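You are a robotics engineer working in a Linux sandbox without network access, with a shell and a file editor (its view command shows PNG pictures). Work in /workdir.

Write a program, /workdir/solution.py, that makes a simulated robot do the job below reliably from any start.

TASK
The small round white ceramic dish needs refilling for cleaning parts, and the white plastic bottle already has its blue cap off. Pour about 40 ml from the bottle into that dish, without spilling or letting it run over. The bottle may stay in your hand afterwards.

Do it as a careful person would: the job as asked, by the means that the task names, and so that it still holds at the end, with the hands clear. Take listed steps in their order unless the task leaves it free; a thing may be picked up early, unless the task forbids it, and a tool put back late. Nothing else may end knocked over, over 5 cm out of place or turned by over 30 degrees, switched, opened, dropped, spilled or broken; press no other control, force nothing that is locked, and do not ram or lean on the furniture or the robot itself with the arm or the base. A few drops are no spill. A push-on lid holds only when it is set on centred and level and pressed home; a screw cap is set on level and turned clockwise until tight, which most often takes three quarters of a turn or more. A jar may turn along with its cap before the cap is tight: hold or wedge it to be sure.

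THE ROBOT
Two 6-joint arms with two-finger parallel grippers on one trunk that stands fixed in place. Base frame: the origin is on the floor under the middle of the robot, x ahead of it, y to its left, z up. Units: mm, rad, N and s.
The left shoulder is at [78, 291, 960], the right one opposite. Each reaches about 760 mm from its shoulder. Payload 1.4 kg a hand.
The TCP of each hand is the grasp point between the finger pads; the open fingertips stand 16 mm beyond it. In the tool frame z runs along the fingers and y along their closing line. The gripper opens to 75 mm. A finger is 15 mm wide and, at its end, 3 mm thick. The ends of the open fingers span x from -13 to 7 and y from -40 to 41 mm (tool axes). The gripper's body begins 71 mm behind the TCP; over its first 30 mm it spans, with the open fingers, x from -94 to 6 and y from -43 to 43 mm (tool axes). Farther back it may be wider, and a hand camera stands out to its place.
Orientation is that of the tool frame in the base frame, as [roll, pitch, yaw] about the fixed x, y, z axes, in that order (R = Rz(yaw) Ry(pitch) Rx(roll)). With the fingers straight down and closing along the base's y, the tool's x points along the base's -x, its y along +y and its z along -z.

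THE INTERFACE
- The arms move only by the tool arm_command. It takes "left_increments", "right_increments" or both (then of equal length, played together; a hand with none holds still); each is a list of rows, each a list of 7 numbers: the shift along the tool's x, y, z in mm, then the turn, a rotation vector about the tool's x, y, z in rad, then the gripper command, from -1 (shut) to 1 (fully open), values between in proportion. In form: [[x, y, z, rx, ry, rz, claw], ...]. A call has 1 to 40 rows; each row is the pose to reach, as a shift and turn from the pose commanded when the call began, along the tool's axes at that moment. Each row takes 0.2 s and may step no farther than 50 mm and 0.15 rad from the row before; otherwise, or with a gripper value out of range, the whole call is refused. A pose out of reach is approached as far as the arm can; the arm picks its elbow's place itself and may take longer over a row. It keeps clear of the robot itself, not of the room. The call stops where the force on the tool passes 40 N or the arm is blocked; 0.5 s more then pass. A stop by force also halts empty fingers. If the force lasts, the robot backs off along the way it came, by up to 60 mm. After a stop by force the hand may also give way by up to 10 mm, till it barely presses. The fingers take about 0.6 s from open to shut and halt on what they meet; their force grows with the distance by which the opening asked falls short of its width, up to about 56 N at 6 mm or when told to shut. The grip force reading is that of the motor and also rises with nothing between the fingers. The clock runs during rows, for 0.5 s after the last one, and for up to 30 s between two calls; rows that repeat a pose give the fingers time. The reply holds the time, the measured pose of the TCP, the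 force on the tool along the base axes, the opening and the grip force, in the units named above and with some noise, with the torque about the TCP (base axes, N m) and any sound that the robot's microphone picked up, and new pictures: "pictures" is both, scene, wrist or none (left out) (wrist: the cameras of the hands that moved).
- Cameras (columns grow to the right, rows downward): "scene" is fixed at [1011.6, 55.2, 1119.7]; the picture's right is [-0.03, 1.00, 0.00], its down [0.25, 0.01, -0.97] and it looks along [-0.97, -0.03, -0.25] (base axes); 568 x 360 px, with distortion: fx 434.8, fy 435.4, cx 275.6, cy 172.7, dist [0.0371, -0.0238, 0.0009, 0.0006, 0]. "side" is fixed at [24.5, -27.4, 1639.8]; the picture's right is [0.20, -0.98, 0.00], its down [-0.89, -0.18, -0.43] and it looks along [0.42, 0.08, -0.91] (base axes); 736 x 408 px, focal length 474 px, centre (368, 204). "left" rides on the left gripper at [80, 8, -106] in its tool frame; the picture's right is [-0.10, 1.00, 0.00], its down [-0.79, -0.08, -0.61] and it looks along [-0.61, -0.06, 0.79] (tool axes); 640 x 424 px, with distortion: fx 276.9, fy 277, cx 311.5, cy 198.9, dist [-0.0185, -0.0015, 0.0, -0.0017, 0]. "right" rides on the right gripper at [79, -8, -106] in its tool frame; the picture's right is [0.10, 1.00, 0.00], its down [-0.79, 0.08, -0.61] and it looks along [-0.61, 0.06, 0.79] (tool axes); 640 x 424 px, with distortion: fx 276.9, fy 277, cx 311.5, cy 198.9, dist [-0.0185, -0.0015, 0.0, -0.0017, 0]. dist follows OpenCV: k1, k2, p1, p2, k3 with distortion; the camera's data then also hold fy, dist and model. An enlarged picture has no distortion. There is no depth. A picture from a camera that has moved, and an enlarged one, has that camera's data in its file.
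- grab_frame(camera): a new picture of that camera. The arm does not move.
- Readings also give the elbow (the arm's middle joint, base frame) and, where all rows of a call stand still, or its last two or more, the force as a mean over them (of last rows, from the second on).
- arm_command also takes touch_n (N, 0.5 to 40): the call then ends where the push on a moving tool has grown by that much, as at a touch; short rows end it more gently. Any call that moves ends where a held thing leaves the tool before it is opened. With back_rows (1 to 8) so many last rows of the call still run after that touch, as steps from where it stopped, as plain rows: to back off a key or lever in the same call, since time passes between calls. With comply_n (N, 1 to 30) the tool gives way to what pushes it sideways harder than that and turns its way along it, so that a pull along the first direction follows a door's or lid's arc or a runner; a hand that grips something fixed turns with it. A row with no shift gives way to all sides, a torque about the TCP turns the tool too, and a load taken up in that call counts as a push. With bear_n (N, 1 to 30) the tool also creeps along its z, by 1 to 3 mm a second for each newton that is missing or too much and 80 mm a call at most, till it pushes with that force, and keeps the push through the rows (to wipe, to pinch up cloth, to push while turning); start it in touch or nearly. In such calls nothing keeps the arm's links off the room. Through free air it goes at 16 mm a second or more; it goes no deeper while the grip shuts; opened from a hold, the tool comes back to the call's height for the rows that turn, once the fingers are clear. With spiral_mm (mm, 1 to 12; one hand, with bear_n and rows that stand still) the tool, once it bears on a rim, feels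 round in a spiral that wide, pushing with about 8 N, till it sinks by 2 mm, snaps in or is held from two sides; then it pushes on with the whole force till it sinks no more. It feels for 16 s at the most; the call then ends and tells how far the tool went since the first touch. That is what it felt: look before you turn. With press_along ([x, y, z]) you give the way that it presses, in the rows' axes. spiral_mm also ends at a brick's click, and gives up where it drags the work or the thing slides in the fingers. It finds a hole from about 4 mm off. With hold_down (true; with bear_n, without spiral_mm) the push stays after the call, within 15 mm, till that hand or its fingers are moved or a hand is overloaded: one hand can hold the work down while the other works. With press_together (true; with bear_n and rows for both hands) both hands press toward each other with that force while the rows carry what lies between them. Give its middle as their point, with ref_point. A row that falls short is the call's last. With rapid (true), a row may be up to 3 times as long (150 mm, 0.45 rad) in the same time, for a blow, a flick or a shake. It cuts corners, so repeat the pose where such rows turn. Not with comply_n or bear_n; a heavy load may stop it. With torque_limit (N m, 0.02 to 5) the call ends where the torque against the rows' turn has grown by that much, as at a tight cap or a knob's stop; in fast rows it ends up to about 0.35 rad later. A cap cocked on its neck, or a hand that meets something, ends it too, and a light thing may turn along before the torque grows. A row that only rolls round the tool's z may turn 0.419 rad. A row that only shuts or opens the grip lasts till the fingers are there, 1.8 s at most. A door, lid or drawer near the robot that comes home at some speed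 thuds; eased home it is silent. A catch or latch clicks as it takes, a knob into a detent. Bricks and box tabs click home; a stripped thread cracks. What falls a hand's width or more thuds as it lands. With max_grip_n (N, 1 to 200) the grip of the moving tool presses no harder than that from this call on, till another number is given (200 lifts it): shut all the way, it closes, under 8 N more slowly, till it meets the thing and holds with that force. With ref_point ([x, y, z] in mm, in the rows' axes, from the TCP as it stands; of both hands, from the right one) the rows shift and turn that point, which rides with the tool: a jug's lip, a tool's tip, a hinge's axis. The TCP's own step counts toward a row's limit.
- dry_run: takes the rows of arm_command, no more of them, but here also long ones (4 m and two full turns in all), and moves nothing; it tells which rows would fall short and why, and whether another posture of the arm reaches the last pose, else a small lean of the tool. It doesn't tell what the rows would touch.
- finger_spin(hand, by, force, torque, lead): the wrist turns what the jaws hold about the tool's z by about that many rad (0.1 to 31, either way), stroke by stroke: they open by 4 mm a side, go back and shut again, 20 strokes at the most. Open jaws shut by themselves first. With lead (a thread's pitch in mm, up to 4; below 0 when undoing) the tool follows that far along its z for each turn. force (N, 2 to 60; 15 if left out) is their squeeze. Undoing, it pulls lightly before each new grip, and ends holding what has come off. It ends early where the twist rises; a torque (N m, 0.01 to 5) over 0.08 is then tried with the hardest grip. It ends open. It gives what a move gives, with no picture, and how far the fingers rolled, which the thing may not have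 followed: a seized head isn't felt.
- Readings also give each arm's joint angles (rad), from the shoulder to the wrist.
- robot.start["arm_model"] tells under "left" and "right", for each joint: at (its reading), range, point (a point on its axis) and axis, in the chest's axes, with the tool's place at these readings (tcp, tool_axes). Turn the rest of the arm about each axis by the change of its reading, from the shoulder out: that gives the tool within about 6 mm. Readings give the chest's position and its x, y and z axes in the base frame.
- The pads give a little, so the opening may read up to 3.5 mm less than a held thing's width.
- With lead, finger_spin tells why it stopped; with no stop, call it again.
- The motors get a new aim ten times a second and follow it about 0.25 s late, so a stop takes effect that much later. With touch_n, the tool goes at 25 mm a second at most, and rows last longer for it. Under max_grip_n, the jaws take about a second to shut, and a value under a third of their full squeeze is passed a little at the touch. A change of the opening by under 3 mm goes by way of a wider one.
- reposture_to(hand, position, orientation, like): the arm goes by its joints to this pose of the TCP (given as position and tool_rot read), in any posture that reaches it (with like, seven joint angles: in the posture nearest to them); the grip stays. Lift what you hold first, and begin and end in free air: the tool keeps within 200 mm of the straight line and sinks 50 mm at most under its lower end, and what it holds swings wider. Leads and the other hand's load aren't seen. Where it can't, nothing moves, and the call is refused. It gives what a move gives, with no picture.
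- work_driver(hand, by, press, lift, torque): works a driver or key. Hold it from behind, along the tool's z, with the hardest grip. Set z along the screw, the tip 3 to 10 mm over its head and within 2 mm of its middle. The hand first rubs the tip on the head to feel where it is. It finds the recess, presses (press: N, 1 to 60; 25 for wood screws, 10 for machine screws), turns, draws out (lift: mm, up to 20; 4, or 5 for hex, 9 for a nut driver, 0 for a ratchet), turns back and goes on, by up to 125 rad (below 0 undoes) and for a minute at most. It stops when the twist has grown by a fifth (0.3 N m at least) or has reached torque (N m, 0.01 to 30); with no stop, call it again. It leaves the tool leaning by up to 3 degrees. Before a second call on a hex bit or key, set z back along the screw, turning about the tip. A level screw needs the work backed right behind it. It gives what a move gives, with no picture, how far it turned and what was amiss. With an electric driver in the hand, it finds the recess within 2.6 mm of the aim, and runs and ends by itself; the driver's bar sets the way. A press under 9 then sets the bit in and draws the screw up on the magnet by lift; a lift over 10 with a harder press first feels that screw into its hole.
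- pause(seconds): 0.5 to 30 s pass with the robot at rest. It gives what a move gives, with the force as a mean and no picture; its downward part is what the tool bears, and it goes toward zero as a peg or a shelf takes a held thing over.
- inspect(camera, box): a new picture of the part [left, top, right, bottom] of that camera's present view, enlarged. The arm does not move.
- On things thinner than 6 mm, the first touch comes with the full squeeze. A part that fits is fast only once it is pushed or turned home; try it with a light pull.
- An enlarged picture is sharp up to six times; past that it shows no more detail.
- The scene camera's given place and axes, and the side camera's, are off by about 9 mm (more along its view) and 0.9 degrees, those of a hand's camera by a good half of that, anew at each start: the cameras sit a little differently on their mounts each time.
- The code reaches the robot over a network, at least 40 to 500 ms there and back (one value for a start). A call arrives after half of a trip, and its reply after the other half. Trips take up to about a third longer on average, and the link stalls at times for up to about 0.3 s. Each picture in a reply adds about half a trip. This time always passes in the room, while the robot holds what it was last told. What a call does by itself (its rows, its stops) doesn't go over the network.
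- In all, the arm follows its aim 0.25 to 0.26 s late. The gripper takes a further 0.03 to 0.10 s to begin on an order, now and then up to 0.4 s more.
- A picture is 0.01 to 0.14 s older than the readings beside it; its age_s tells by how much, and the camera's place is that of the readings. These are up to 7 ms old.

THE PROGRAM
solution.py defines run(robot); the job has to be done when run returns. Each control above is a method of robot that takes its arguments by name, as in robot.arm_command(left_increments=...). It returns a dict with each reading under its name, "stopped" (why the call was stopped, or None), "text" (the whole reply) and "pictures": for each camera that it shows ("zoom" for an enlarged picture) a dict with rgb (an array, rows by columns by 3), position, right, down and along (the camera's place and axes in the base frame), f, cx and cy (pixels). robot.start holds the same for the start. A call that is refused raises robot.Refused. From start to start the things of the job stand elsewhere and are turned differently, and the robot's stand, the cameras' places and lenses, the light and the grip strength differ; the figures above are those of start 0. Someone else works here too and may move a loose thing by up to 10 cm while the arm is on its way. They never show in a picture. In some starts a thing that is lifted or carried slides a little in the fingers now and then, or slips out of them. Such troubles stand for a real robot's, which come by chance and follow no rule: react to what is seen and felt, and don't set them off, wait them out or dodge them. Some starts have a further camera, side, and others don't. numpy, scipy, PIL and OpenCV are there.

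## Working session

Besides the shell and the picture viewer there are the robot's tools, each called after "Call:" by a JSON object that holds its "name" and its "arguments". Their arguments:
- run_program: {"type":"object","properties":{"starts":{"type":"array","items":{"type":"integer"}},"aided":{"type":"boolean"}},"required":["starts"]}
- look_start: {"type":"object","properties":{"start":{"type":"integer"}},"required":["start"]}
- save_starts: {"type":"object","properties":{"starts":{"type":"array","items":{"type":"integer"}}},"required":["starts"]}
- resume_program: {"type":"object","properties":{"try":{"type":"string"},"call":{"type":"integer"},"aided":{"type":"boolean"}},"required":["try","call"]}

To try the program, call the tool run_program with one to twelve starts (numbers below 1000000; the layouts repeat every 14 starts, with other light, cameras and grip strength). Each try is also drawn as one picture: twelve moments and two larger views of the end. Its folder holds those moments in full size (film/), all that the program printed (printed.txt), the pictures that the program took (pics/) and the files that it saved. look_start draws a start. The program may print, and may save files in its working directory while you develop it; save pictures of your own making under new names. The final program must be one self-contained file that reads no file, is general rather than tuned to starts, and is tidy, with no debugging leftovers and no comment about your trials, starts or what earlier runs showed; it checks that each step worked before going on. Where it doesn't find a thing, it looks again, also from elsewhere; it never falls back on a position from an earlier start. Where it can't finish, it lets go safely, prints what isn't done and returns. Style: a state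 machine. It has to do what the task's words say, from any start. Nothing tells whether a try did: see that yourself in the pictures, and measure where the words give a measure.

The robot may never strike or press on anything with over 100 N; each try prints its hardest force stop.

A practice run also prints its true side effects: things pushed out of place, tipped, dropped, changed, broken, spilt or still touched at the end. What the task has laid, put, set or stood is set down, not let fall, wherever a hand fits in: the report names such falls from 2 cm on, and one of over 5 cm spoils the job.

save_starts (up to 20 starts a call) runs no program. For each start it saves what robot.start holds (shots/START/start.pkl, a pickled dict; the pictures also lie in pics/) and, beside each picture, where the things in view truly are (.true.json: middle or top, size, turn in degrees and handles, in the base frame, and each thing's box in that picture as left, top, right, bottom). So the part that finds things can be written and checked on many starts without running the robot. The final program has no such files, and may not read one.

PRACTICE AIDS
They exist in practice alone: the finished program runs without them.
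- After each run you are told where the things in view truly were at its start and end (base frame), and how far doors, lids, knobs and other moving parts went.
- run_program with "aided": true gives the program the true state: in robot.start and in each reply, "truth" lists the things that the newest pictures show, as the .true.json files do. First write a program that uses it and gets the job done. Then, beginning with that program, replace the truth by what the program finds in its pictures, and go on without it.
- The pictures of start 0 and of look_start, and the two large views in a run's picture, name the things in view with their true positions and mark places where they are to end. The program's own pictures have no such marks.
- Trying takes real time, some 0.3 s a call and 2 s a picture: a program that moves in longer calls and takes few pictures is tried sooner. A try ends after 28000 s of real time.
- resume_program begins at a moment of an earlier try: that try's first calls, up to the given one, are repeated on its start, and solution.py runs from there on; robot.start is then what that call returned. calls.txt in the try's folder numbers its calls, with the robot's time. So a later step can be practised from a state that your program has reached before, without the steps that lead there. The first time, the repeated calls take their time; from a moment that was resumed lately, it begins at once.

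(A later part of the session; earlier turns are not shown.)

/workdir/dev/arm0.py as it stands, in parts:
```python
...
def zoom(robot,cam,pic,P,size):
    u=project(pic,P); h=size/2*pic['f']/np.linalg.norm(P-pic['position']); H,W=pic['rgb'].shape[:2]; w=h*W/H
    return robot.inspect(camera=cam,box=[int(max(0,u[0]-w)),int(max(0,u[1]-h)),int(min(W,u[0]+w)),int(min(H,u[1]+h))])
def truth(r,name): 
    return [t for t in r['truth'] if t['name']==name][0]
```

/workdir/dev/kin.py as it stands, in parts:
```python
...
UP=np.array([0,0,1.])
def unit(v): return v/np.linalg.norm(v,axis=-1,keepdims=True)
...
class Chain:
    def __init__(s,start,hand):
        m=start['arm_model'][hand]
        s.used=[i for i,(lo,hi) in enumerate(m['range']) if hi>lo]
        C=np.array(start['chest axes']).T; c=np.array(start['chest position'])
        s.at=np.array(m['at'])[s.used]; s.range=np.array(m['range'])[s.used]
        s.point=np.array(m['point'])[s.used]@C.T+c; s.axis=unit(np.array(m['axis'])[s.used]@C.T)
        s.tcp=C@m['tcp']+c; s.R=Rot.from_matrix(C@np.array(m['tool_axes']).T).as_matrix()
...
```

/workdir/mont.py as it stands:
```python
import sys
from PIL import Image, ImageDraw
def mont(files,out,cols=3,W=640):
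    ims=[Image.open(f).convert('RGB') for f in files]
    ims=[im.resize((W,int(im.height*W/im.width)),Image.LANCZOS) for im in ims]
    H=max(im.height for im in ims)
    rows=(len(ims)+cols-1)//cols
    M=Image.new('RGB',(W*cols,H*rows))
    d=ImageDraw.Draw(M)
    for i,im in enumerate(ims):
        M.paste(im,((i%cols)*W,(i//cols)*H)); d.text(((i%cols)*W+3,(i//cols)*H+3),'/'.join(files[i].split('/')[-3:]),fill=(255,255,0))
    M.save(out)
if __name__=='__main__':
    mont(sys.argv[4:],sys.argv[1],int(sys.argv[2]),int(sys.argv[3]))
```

Call:
{"name": "resume_program", "arguments": {"try": "runs/005_start4", "call": 26}}

```text
start 4: the program ran to its end; ended at 70 s after 7 calls; force stops 0; side effects: spilled 80 ml or g; something was spilt; picture: runs/008_start4/film.png
truly, at the start (base frame, mm): alcohol bottle middle [475.0, 56.0, 841.0], turned 21.0 degrees; cleaning dish middle [461.0, -67.0, 794.0], turned 8.0 degrees; alcohol bottle cap middle [400.0, 120.0, 787.0], turned 90.0 degrees; orange right-turning propeller middle [611.0, -142.0, 783.0], turned -134.0 degrees
truly, at the end (base frame, mm): alcohol bottle middle [535.0, 65.0, 880.0], turned -31.0 degrees; cleaning dish middle [461.0, -67.0, 794.0], turned 8.0 degrees; orange left-turning propeller middle [626.0, 0.0, 783.0], turned -171.0 degrees; alcohol bottle cap middle [400.0, 120.0, 787.0], turned 90.0 degrees; capacitor middle [621.0, -251.0, 790.0], turned -170.0 degrees; orange right-turning propeller middle [611.0, -142.0, 783.0], turned -134.0 degrees; spare battery connector middle [663.0, -253.0, 784.0], turned 131.0 degrees; purple battery plug middle [689.0, -251.0, 784.0], turned 96.0 degrees; battery lead middle [676.0, -311.0, 790.0]; purple standoff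 middle [705.0, -254.0, 783.0], turned 90.0 degrees; battery lead middle [683.0, -311.0, 790.0]; white parts tray middle [776.0, 124.0, 797.0], turned 92.0 degrees; green left-turning propeller middle [715.0, -92.0, 783.0], turned 152.0 degrees; beeper switch middle [818.0, 36.0, 854.0], turned to -16.0 degrees (shut -16.0, open 16.0); purple flight battery middle [670.0, -395.0, 795.0], turned -92.0 degrees; red screwdriver middle [751.0, 213.0, 792.0], turned 175.0 degrees
truly, parts that move: arm switch turns from -16 (shut) to 16 (open) degrees: -16 at the start, -16 to -16 on the way, -16 at the end; beeper switch turns from -16 (shut) to 16 (open) degrees: -16 at the start, -16 to -16 on the way, -16 at the end; transmitter model wheel turns from 0 (shut) to 360 (open) degrees: -0 at the start, -0 to -0 on the way, -0 at the end
left t 46.0 goal [493.16  -8.85 864.22] err [ -3.66  -0.65 -11.82] [ 2.02  0.19 -0.31] q [ 0.85  0.76  1.56  0.22  2.11 -1.05] F [-0.1, -0.3, -3.2] 42.3 26.7
left t 47.4 goal [541.47  67.08 864.22] err [-5.27 -1.08 -8.62] [1.53 0.49 0.33] q [ 0.66  0.69  1.68  0.09  2.   -1.21] F [3.8, -2.8, -1.7] 42.3 26.1
left t 51.7 goal [536.14  58.71 925.42] err [ 2.16 -4.71  9.38] [ 0.06 -0.91  0.23] q [ 0.79  0.8   1.75 -0.5   2.62 -1.93] F [0.8, -0.7, 1.5] 42.3 28.0
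left t 70.2 goal [541.24  66.72 897.16] err [-3.14 -1.82 -8.46] [ 1.9  -0.03  0.16] q [ 0.65  0.63  1.63  0.2   1.97 -1.2 ] F [3.9, -4.3, -2.9] 42.3 27.6
```

```bash
cd /workdir; cat > dev/vis.py <<'E'
import cv2, numpy as np, json
from collections import namedtuple
from scipy.ndimage import gaussian_filter1d
from kin import *

Pose = namedtuple("Pose", "foot axis")

def frame_of(axis):
    side = unit(np.cross(axis, np.eye(3)[np.argmin(np.abs(axis))]))
    return np.column_stack([side, np.cross(axis, side), axis])

class Picture:
    def __init__(self, data):
        self.eye = np.asarray(data["position"], float)
        self.axes = Rot.from_matrix([data["right"], data["down"], data["along"]]).as_matrix()
        self.f = data["f"]
        self.centre = np.array([data["cx"], data["cy"]])
        rgb = np.asarray(data["rgb"])
        if data.get("dist") is not None:
            lens = np.array([[self.f, 0, data["cx"]], [0, self.f, data["cy"]], [0, 0, 1]])
            maps = cv2.initUndistortRectifyMap(lens, np.asarray(data["dist"], float), None, lens, rgb.shape[1::-1], cv2.CV_32FC1)
            rgb = cv2.remap(rgb, *maps, cv2.INTER_LINEAR, borderMode=cv2.BORDER_REPLICATE)
        self.rgb = rgb.astype(np.float32)
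        self.size = np.array(rgb.shape[1::-1])
        self._edges = {}

    def project(self, points):
        local = (points - self.eye) @ self.axes.T
        return local[..., :2] / np.maximum(local[..., 2:], 1) * self.f + self.centre

    def inside(self, pixels):
        return ((pixels > 2) & (pixels < self.size - 3)).all(-1)

    def sample(self, image, pixels):
        flat = pixels.reshape(len(pixels), -1, 2).astype(np.float32)
        return cv2.remap(image, flat, None, cv2.INTER_LINEAR).reshape(pixels.shape[:-1] + (-1,))

    def edges(self, blur):
        if blur not in self._edges:
            soft = cv2.GaussianBlur(self.rgb, (0, 0), blur)
            gx, gy = (cv2.Sobel(soft, -1, *d) * blur / 8 for d in ((1, 0), (0, 1)))
            xx, yy, xy = (gx * gx).mean(2), (gy * gy).mean(2), (gx * gy).mean(2)
            self._edges[blur] = np.dstack([xx - yy, 2 * xy]) / (xx + yy + 2.5 ** 2)[..., None]
        return self._edges[blur]

    def normals(self, points, tangents):
        way = unit(self.project(points + tangents * .1) - self.project(points))
        return np.stack([way[..., 1], -way[..., 0]], -1)

    def support(self, pixels, normals, blur):
        """How well edges at pixels (..., n, 2) agree with the normals (n, 2): -1 to 1."""
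        field = self.sample(self.edges(blur), pixels)
        nx, ny = normals.T
        return field[..., 0] * (nx * nx - ny * ny) + field[..., 1] * 2 * nx * ny


class Shape:
    def __init__(self, profile, creases):
        self.profile = np.array(profile, float)
        self.creases = creases
        self.height = self.profile[:, 1].max()

    def outline(self, pose, eye, step):
        frame = frame_of(pose.axis)
        ex, ey, ez = (eye - pose.foot) @ frame
        away, bearing = np.hypot(ex, ey), np.arctan2(ey, ex)
        r, h = self.profile.T
        dr, dh = np.diff(r), np.diff(h)
        limit = np.arccos(np.clip((r[:-1] + dr * (ez - h[:-1]) / np.maximum(dh, 1e-6)) / away, -1, 1))
        rows = []
        for i in range(1, len(dr)):
            low, high = sorted(limit[i - 1:i + 1])
            if i in self.creases:
                low = 0
            count = round((high - low) * r[i] / step)
            for a in low + (np.arange(count) + .5) / max(count, 1) * (high - low):
                rows += [(r[i], s * a, h[i], 0, 1, 0, i) for s in (-1, 1)]
            count = round(np.hypot(dr[i], dh[i]) / step) if 0 < limit[i] < np.pi else 0
            for t in (np.arange(count) + .5) / max(count, 1):
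                rows += [(r[i] + t * dr[i], s * limit[i], h[i] + t * dh[i], dr[i], 0, dh[i], i+.5) for s in (-1, 1)]
        radius, angle, z, out, around, up, self.ids = np.array(rows).T
        c, s = np.cos(angle + bearing), np.sin(angle + bearing)
        points = np.column_stack([radius * c, radius * s, z])
        tangents = unit(np.column_stack([out * c - around * s, out * s + around * c, up]))
        ray = points[:, None] + unit(np.array([ex, ey, ez]) - points)[:, None] * np.arange(2, 70, 2)[:, None]
        seen = (np.hypot(ray[..., 0], ray[..., 1]) > np.interp(ray[..., 2], h, r, 0, 0) - .3).all(1)
        self.ids=self.ids[seen]
        return pose.foot + points[seen] @ frame.T, tangents[seen] @ frame.T

DISH = Shape([(0, 0), (35, 0), (36, 28), (33, 28), (0, 28)], {2, 3})
BOTTLE = Shape([(0, 0), (19.5, 0), (22, 3), (22, 86), (21, 90), (12.5, 104), (14.2, 106), (11.2, 108), (11.2, 123), (0, 123)], {6, 8})

def load(path):
    d=json.load(open(path[:-4]+'.json')); d['rgb']=cv2.imread(path)[...,::-1].copy(); return Picture(d)
def draw(pic,items,scale=1):
    im=cv2.resize(pic.rgb.astype(np.uint8)[...,::-1],None,fx=scale,fy=scale,interpolation=cv2.INTER_CUBIC)
    for shape,pose in items:
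        P,_=shape.outline(pose,pic.eye,2)
        for u in pic.project(P): cv2.circle(im,tuple(int(x) for x in np.round(((u+.5)*scale-.5)*16)),16,(0,0,255),-1,cv2.LINE_AA,4)
    return im

def locate(pic, shape, pose, reach):
    middle = pose.foot + pose.axis * shape.height / 2
    mm = ((middle - pic.eye) @ pic.axes[2]) / pic.f
    points, tangents = shape.outline(pose, pic.eye, 4)
    blur = max(1, round(.9 / mm))
    grid = np.arange(-reach / mm, reach / mm, blur)
    shifts = np.stack(np.meshgrid(grid, grid), -1).reshape(-1, 2)
    score = pic.support(pic.project(points) + shifts[:, None], pic.normals(points, tangents), blur).mean(1)
    return Pose(pose.foot + shifts[score.argmax()] @ pic.axes[:2] * mm, pose.axis)

def fit(pic, shape, pose, lean=.06, depth=.03):
    rng = np.random.default_rng(0)
    for reach in (4, 3, 2, 1.2, .8, .8):
        middle = pose.foot + pose.axis * shape.height / 2
        away = np.linalg.norm(middle - pic.eye); mm = away / pic.f
        points, tangents = shape.outline(pose, pic.eye, 1.5)
        pixels, normals = pic.project(points), pic.normals(points, tangents)
        sight = frame_of(unit(middle - pic.eye)).T; hinges = frame_of(pose.axis).T[:2]
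        moves = [np.broadcast_to(m, points.shape) for m in sight] + [np.cross(k, points - middle) for k in hinges]
        J = np.column_stack([((pic.project(points + m * .01) - pixels) * normals).sum(1) * 100 for m in moves])
        spread = np.array([1.5, 1.5, depth * away, lean, lean])
        half = int(max(3, reach / mm)) * 2
        offs = np.arange(-half, half + .1, .5)
        lines = pixels + offs[:, None, None] * normals
        if reach > 1.5:
            s = pic.support(lines, normals, max(1, round(reach / 5 / mm))).clip(0) * pic.inside(lines)
            mean, cov = np.zeros(5), np.diag(spread ** 2) * (reach / 4) ** 2
            for _ in range(6):
                trials = rng.multivariate_normal(mean, cov, 1000)
                index = np.clip(np.round((trials @ J.T + half) * 2).astype(int), 0, len(offs) - 1)
                score = s[index, np.arange(len(J))].mean(1) - .003 * ((trials / spread) ** 2).sum(1)
                best = trials[np.argsort(-score)[:50]]
                mean, cov = best.mean(0), np.cov(best.T) * 1.5
            d = mean
        else:
            off, w = nearest_edges(pic, lines, normals, offs, reach / mm)
            d = np.zeros(5)
            for _ in range(8):
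                ww = w / (1 + ((off - J @ d) / max(.6, .2 / mm)) ** 2)
                d = np.linalg.solve(J.T @ (J * ww[:, None]) + np.diag(1 / spread ** 2), J.T @ (ww * off))
        axis = Rot.from_rotvec(d[3:] @ hinges).apply(pose.axis)
        pose = Pose(middle + d[:3] @ sight - axis * shape.height / 2, axis)
    good = (w > .3) & (np.abs(off - J @ d) < max(1, .4 / mm))
    fit.last = (off - J @ d) * mm, w, shape.ids, J, points, normals, pixels
    return pose, good.mean()

def nearest_edges(pic, lines, normals, offs, sigma):
    along = normals[:, ::-1] * [1, -1]
    colour = sum(pic.sample(pic.rgb, lines + along * k) for k in (-2, -1, 0, 1, 2)) / 5
    slope = np.sqrt((gaussian_filter1d(colour, 2, axis=0, order=1) ** 2).mean(2)) * 2
    peak = (slope[1:-1] >= slope[:-2]) & (slope[1:-1] > slope[2:]) & pic.inside(lines)[1:-1]
    weight = peak * (slope / (slope + 3))[1:-1] * pic.support(lines, normals, 1)[1:-1].clip(0) ** .5
    i = (weight * np.exp(-.5 * (offs[1:-1, None] / max(sigma, 1.5)) ** 2)).argmax(0); k = np.arange(len(i))
    a, b, c = slope[i, k], slope[i + 1, k], slope[i + 2, k]
    return offs[i + 1] + .25 * (c - a) / np.maximum(2 * b - a - c, 1e-6) * peak[i, k], weight[i, k]
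E
cat > dev/c1.py <<'E'
import sys; sys.path.insert(0,'dev')
from vis import *
import time
np.set_printoptions(suppress=True,precision=2,linewidth=200)
ims=[]
for f,sh,foot in [('runs/002_start0/pics/001_zoom.png',BOTTLE,[325,30,780]),('runs/002_start0/pics/004_zoom.png',BOTTLE,[325,30,780]),('runs/002_start0/pics/002_zoom.png',DISH,[492,45,780]),('runs/005_start4/pics/004_zoom.png',DISH,[461,-67,780])]:
    pic=load(f); t=time.time()
    p=locate(pic,sh,Pose(np.array(foot,float),UP),30); p,q=fit(pic,sh,p); print(p,q,time.time()-t, np.linalg.norm(p.foot-pic.eye)/np.linalg.norm(foot-pic.eye))
    ims.append(cv2.resize(draw(pic,[(sh,p)],2),(1000,650),interpolation=cv2.INTER_AREA))
cv2.imwrite('/tmp/a.png',np.vstack([np.hstack(ims[:2]),np.hstack(ims[2:])]))
E
python3 dev/c1.py
```

```text
Pose(foot=array([331.36,  34.45, 762.44]), axis=array([-0.02, -0.01,  1.  ])) 0.551948051948052 0.3520205020904541 1.0028388059234632
Pose(foot=array([348.67,   8.1 , 782.38]), axis=array([-0.09,  0.02,  1.  ])) 0.73 0.4502551555633545 1.0332284288899802
Pose(foot=array([494.68,  49.25, 763.59]), axis=array([-0.02, -0.01,  1.  ])) 0.7424242424242424 0.43054914474487305 1.011057975352463
Pose(foot=array([452.91, -56.83, 790.03]), axis=array([ 0.05, -0.04,  1.  ])) 0.6913265306122449 0.3820812702178955 1.0078824196369458
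```

View /tmp/a.png

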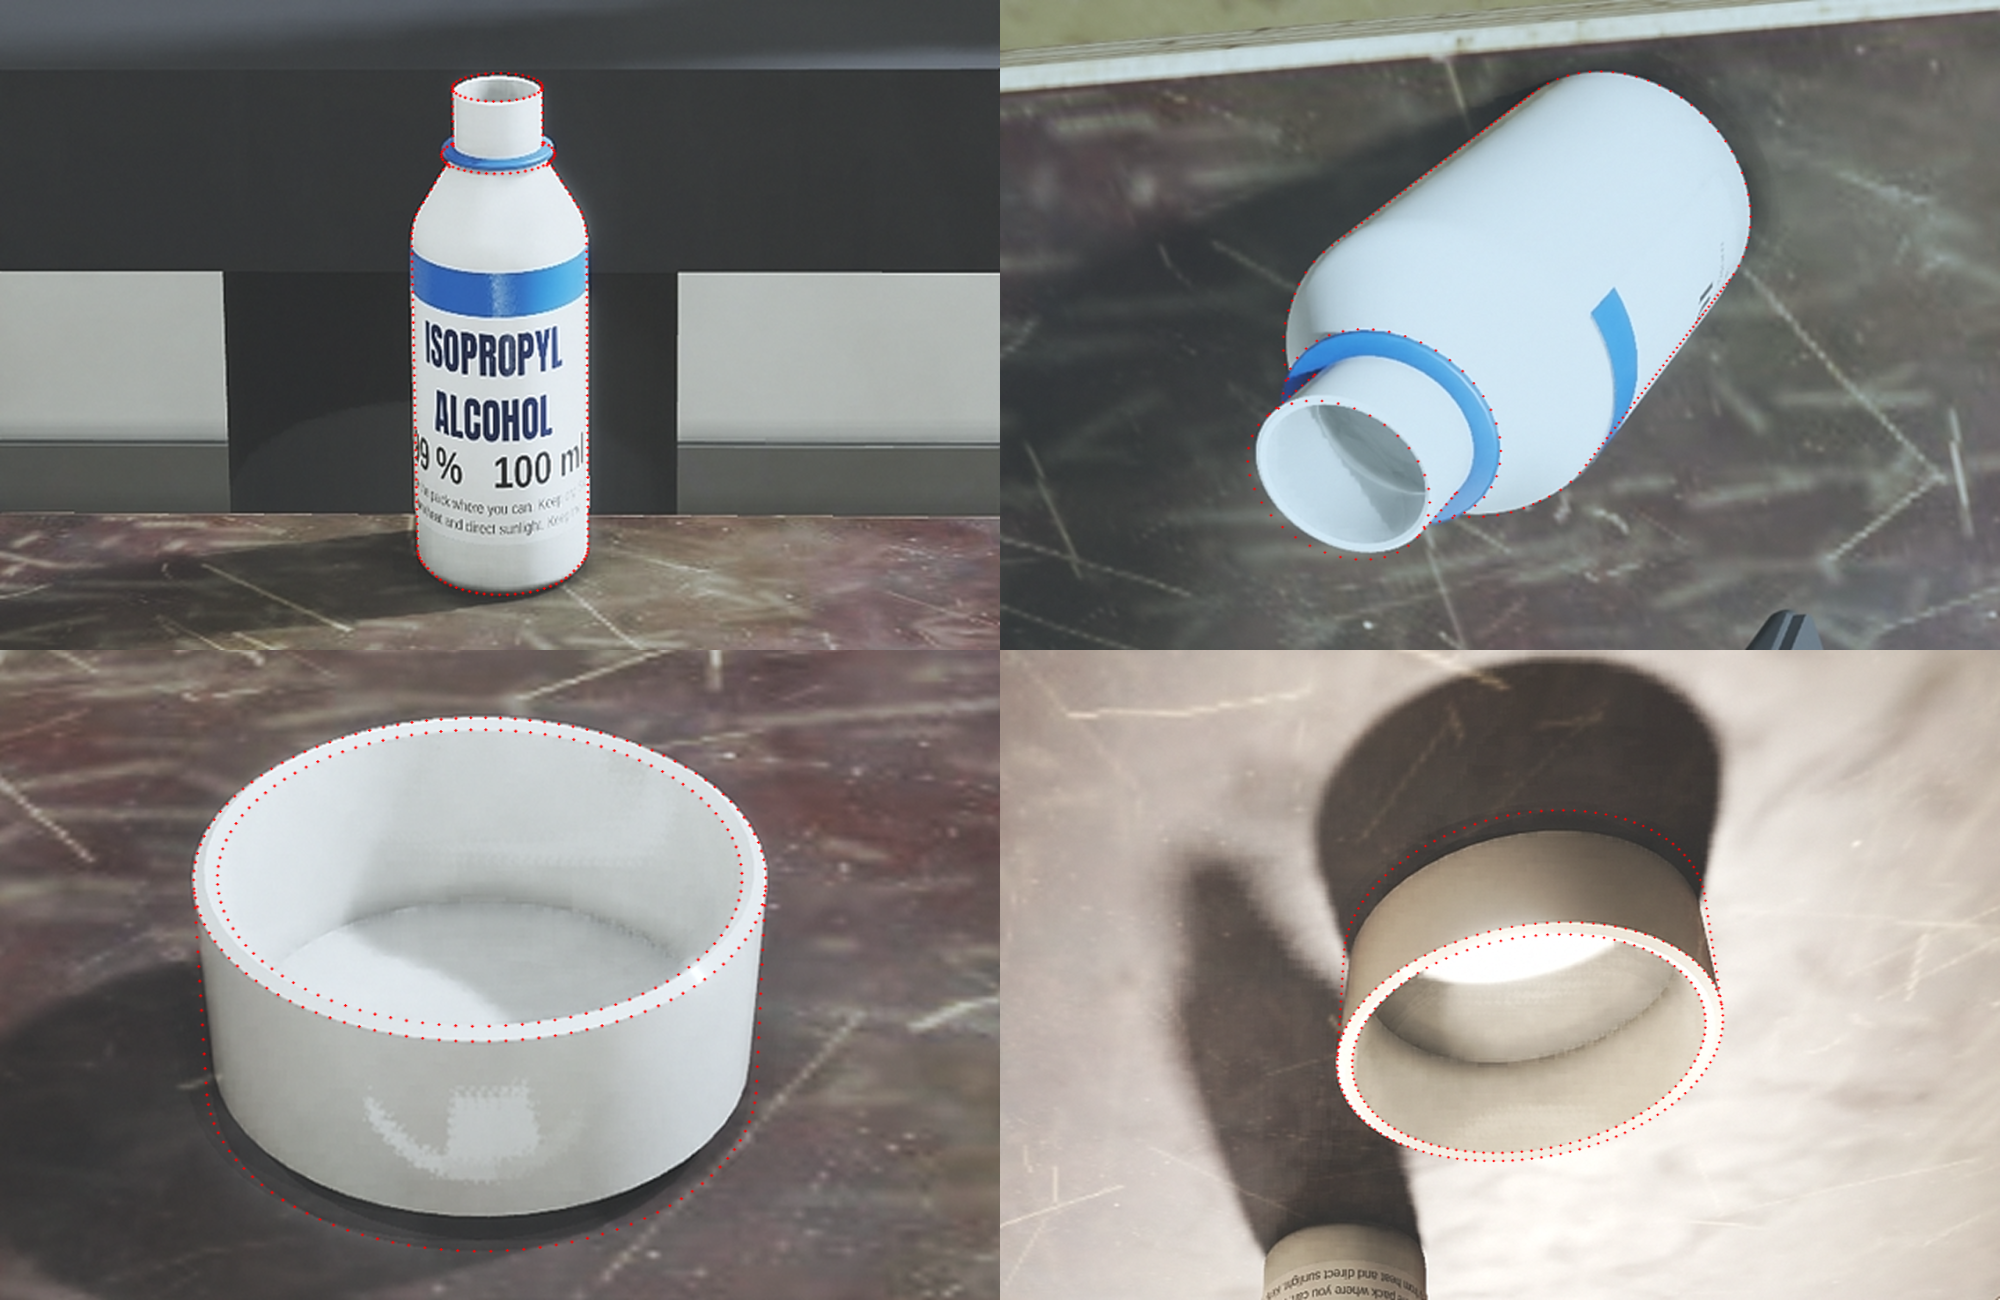

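```bash
cd /workdir; cat > dev/t5.py <<'E'
def run(robot):
    B=np.array(truth(robot.start,'alcohol bottle')['centre']); D=np.array(truth(robot.start,'cleaning dish')['centre'])
    for cam in ['scene','side']:
        pic=robot.start['pictures'][cam]
        zoom(robot,cam,pic,B,175); zoom(robot,cam,pic,D,120)
    for cam in ['left','right']:
        robot.inspect(camera=cam,box=[180,110,440,280])
E
cat dev/kin.py dev/arm0.py dev/t5.py > solution.py
```

```text
(no output)
```

Call:
{"name": "run_program", "arguments": {"starts": [1,2,3,5,6,8,11,13], "aided": true}}

```text
start 1: the program ran to its end; ended at 1 s after 6 calls; force stops 0; side effects: none; picture: runs/009_start1/film.png
truly, at the start (base frame, mm): alcohol bottle middle [500.0, 27.0, 841.0], turned 103.0 degrees; cleaning dish middle [408.0, -65.0, 794.0], turned 172.0 degrees; alcohol bottle cap middle [400.0, 170.0, 787.0], turned 90.0 degrees; orange right-turning propeller middle [611.0, -92.0, 783.0], turned -134.0 degrees; capacitor middle [621.0, -201.0, 790.0], turned -170.0 degrees
truly, at the end (base frame, mm): alcohol bottle middle [500.0, 27.0, 841.0], turned 103.0 degrees; cleaning dish middle [408.0, -65.0, 794.0], turned 172.0 degrees; alcohol bottle cap middle [400.0, 170.0, 787.0], turned 90.0 degrees; orange right-turning propeller middle [611.0, -92.0, 783.0], turned -134.0 degrees; capacitor middle [621.0, -201.0, 790.0], turned -170.0 degrees

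start 2: the program ran to its end; ended at 1 s after 6 calls; force stops 0; side effects: none; picture: runs/009_start2/film.png
truly, at the start (base frame, mm): alcohol bottle middle [477.0, 68.0, 841.0], turned 69.0 degrees; cleaning dish middle [504.0, -58.0, 794.0], turned 105.0 degrees; alcohol bottle cap middle [450.0, 170.0, 787.0], turned 90.0 degrees
truly, at the end (base frame, mm): alcohol bottle middle [477.0, 68.0, 841.0], turned 69.0 degrees; cleaning dish middle [504.0, -58.0, 794.0], turned 105.0 degrees; alcohol bottle cap middle [450.0, 170.0, 787.0], turned 90.0 degrees

start 3: the program ran to its end; ended at 1 s after 6 calls; force stops 0; side effects: none; picture: runs/009_start3/film.png
truly, at the start (base frame, mm): alcohol bottle middle [473.0, 233.0, 841.0], turned 178.0 degrees; cleaning dish middle [431.0, 92.0, 794.0], turned 77.0 degrees; alcohol bottle cap middle [400.0, 220.0, 787.0], turned 90.0 degrees; battery charger plug middle [602.0, -460.0, 828.0], turned 90.0 degrees; purple flight battery middle [670.0, -295.0, 795.0], turned -92.0 degrees; battery lead middle [676.0, -211.0, 790.0]; battery lead middle [683.0, -211.0, 790.0]; battery charger cord middle [685.0, -438.0, 802.0]; soldering station plug middle [602.0, -560.0, 828.0], turned 90.0 degrees; orange right-turning propeller middle [611.0, -42.0, 783.0], turned -134.0 degrees; soldering station cord middle [675.0, -559.0, 806.0]; battery charger middle [790.0, -350.0, 809.0], turned 90.0 degrees; solder fume fan plug middle [602.0, -660.0, 828.0], turned 90.0 degrees; charge current dial middle [812.0, -384.0, 838.0], turned to 0.0 degrees (shut 0.0, open 120.0); orange left-turning propeller middle [626.0, 100.0, 783.0], turned -171.0 degrees
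truly, at the end (base frame, mm): alcohol bottle middle [473.0, 233.0, 841.0], turned 178.0 degrees; cleaning dish middle [431.0, 92.0, 794.0], turned 77.0 degrees; alcohol bottle cap middle [400.0, 220.0, 787.0], turned 90.0 degrees; battery charger plug middle [602.0, -460.0, 828.0], turned 90.0 degrees; purple flight battery middle [670.0, -295.0, 795.0], turned -92.0 degrees; battery lead middle [676.0, -211.0, 790.0]; battery lead middle [683.0, -211.0, 790.0]; battery charger cord middle [685.0, -438.0, 802.0]; soldering station plug middle [602.0, -560.0, 828.0], turned 90.0 degrees; orange right-turning propeller middle [611.0, -42.0, 783.0], turned -134.0 degrees; soldering station cord middle [675.0, -559.0, 806.0]; battery charger middle [790.0, -350.0, 809.0], turned 90.0 degrees; solder fume fan plug middle [602.0, -660.0, 828.0], turned 90.0 degrees; charge current dial middle [812.0, -384.0, 838.0], turned to 0.0 degrees (shut 0.0, open 120.0); orange left-turning propeller middle [626.0, 100.0, 783.0], turned -171.0 degrees
truly, parts that move: charge current dial turns from 0 (shut) to 120 (open) degrees: 0 at the start, 0 to 0 on the way, 0 at the end

start 5: the program ran to its end; ended at 1 s after 6 calls; force stops 0; side effects: none; picture: runs/009_start5/film.png
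truly, at the start (base frame, mm): alcohol bottle middle [318.0, 108.0, 841.0], turned -60.0 degrees; cleaning dish middle [429.0, -127.0, 794.0], turned -127.0 degrees; alcohol bottle cap middle [400.0, 220.0, 787.0], turned 90.0 degrees; capacitor middle [621.0, -151.0, 790.0], turned -170.0 degrees; orange left-turning propeller middle [626.0, 100.0, 783.0], turned -171.0 degrees; orange right-turning propeller middle [611.0, -42.0, 783.0], turned -134.0 degrees
truly, at the end (base frame, mm): alcohol bottle middle [318.0, 108.0, 841.0], turned -60.0 degrees; cleaning dish middle [429.0, -127.0, 794.0], turned -127.0 degrees; alcohol bottle cap middle [400.0, 220.0, 787.0], turned 90.0 degrees; capacitor middle [621.0, -151.0, 790.0], turned -170.0 degrees; orange left-turning propeller middle [626.0, 100.0, 783.0], turned -171.0 degrees; orange right-turning propeller middle [611.0, -42.0, 783.0], turned -134.0 degrees

start 6: the program ran to its end; ended at 2 s after 6 calls; force stops 0; side effects: none; picture: runs/009_start6/film.png
truly, at the start (base frame, mm): alcohol bottle middle [692.0, -28.0, 841.0], turned -62.0 degrees; cleaning dish middle [605.0, 30.0, 794.0], turned 166.0 degrees; alcohol bottle cap middle [650.0, 220.0, 787.0], turned 90.0 degrees
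truly, at the end (base frame, mm): alcohol bottle middle [692.0, -28.0, 841.0], turned -62.0 degrees; cleaning dish middle [605.0, 30.0, 794.0], turned 166.0 degrees; alcohol bottle cap middle [650.0, 220.0, 787.0], turned 90.0 degrees

start 8: the program ran to its end; ended at 1 s after 6 calls; force stops 0; side effects: none; picture: runs/009_start8/film.png
truly, at the start (base frame, mm): alcohol bottle middle [363.0, -67.0, 841.0], turned -128.0 degrees; cleaning dish middle [372.0, -213.0, 794.0], turned -55.0 degrees; alcohol bottle cap middle [400.0, 120.0, 787.0], turned 90.0 degrees; capacitor middle [621.0, -251.0, 790.0], turned -170.0 degrees; orange right-turning propeller middle [611.0, -142.0, 783.0], turned -134.0 degrees; spare battery connector middle [663.0, -253.0, 784.0], turned 131.0 degrees; battery charger plug middle [602.0, -560.0, 828.0], turned 90.0 degrees; battery lead middle [676.0, -311.0, 790.0]; purple flight battery middle [670.0, -395.0, 795.0], turned -92.0 degrees; battery lead middle [683.0, -311.0, 790.0]; purple battery plug middle [689.0, -251.0, 784.0], turned 96.0 degrees
truly, at the end (base frame, mm): alcohol bottle middle [363.0, -67.0, 841.0], turned -128.0 degrees; cleaning dish middle [372.0, -213.0, 794.0], turned -55.0 degrees; alcohol bottle cap middle [400.0, 120.0, 787.0], turned 90.0 degrees; capacitor middle [621.0, -251.0, 790.0], turned -170.0 degrees; orange right-turning propeller middle [611.0, -142.0, 783.0], turned -134.0 degrees; spare battery connector middle [663.0, -253.0, 784.0], turned 131.0 degrees; battery charger plug middle [602.0, -560.0, 828.0], turned 90.0 degrees; battery lead middle [676.0, -311.0, 790.0]; purple flight battery middle [670.0, -395.0, 795.0], turned -92.0 degrees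; battery lead middle [683.0, -311.0, 790.0]; purple battery plug middle [689.0, -251.0, 784.0], turned 96.0 degrees

start 11: the program ran to its end; ended at 1 s after 6 calls; force stops 0; side effects: none; picture: runs/009_start11/film.png
truly, at the start (base frame, mm): alcohol bottle middle [474.0, 8.0, 841.0], turned 50.0 degrees; cleaning dish middle [477.0, -130.0, 794.0], turned -47.0 degrees; alcohol bottle cap middle [450.0, 120.0, 787.0], turned 90.0 degrees; capacitor middle [671.0, -251.0, 790.0], turned -170.0 degrees; orange right-turning propeller middle [661.0, -142.0, 783.0], turned -134.0 degrees
truly, at the end (base frame, mm): alcohol bottle middle [474.0, 8.0, 841.0], turned 50.0 degrees; cleaning dish middle [477.0, -130.0, 794.0], turned -47.0 degrees; alcohol bottle cap middle [450.0, 120.0, 787.0], turned 90.0 degrees; capacitor middle [671.0, -251.0, 790.0], turned -170.0 degrees; orange right-turning propeller middle [661.0, -142.0, 783.0], turned -134.0 degrees

start 13: the program ran to its end; ended at 3 s after 6 calls; force stops 0; side effects: none; picture: runs/009_start13/film.png
truly, at the start (base frame, mm): alcohol bottle middle [429.0, 76.0, 841.0], turned -42.0 degrees; cleaning dish middle [421.0, -194.0, 794.0], turned -158.0 degrees; alcohol bottle cap middle [400.0, 170.0, 787.0], turned 90.0 degrees; capacitor middle [621.0, -201.0, 790.0], turned -170.0 degrees; orange right-turning propeller middle [611.0, -92.0, 783.0], turned -134.0 degrees
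truly, at the end (base frame, mm): alcohol bottle middle [429.0, 76.0, 841.0], turned -42.0 degrees; cleaning dish middle [421.0, -194.0, 794.0], turned -158.0 degrees; alcohol bottle cap middle [400.0, 170.0, 787.0], turned 90.0 degrees; capacitor middle [621.0, -201.0, 790.0], turned -170.0 degrees; orange right-turning propeller middle [611.0, -92.0, 783.0], turned -134.0 degrees
```

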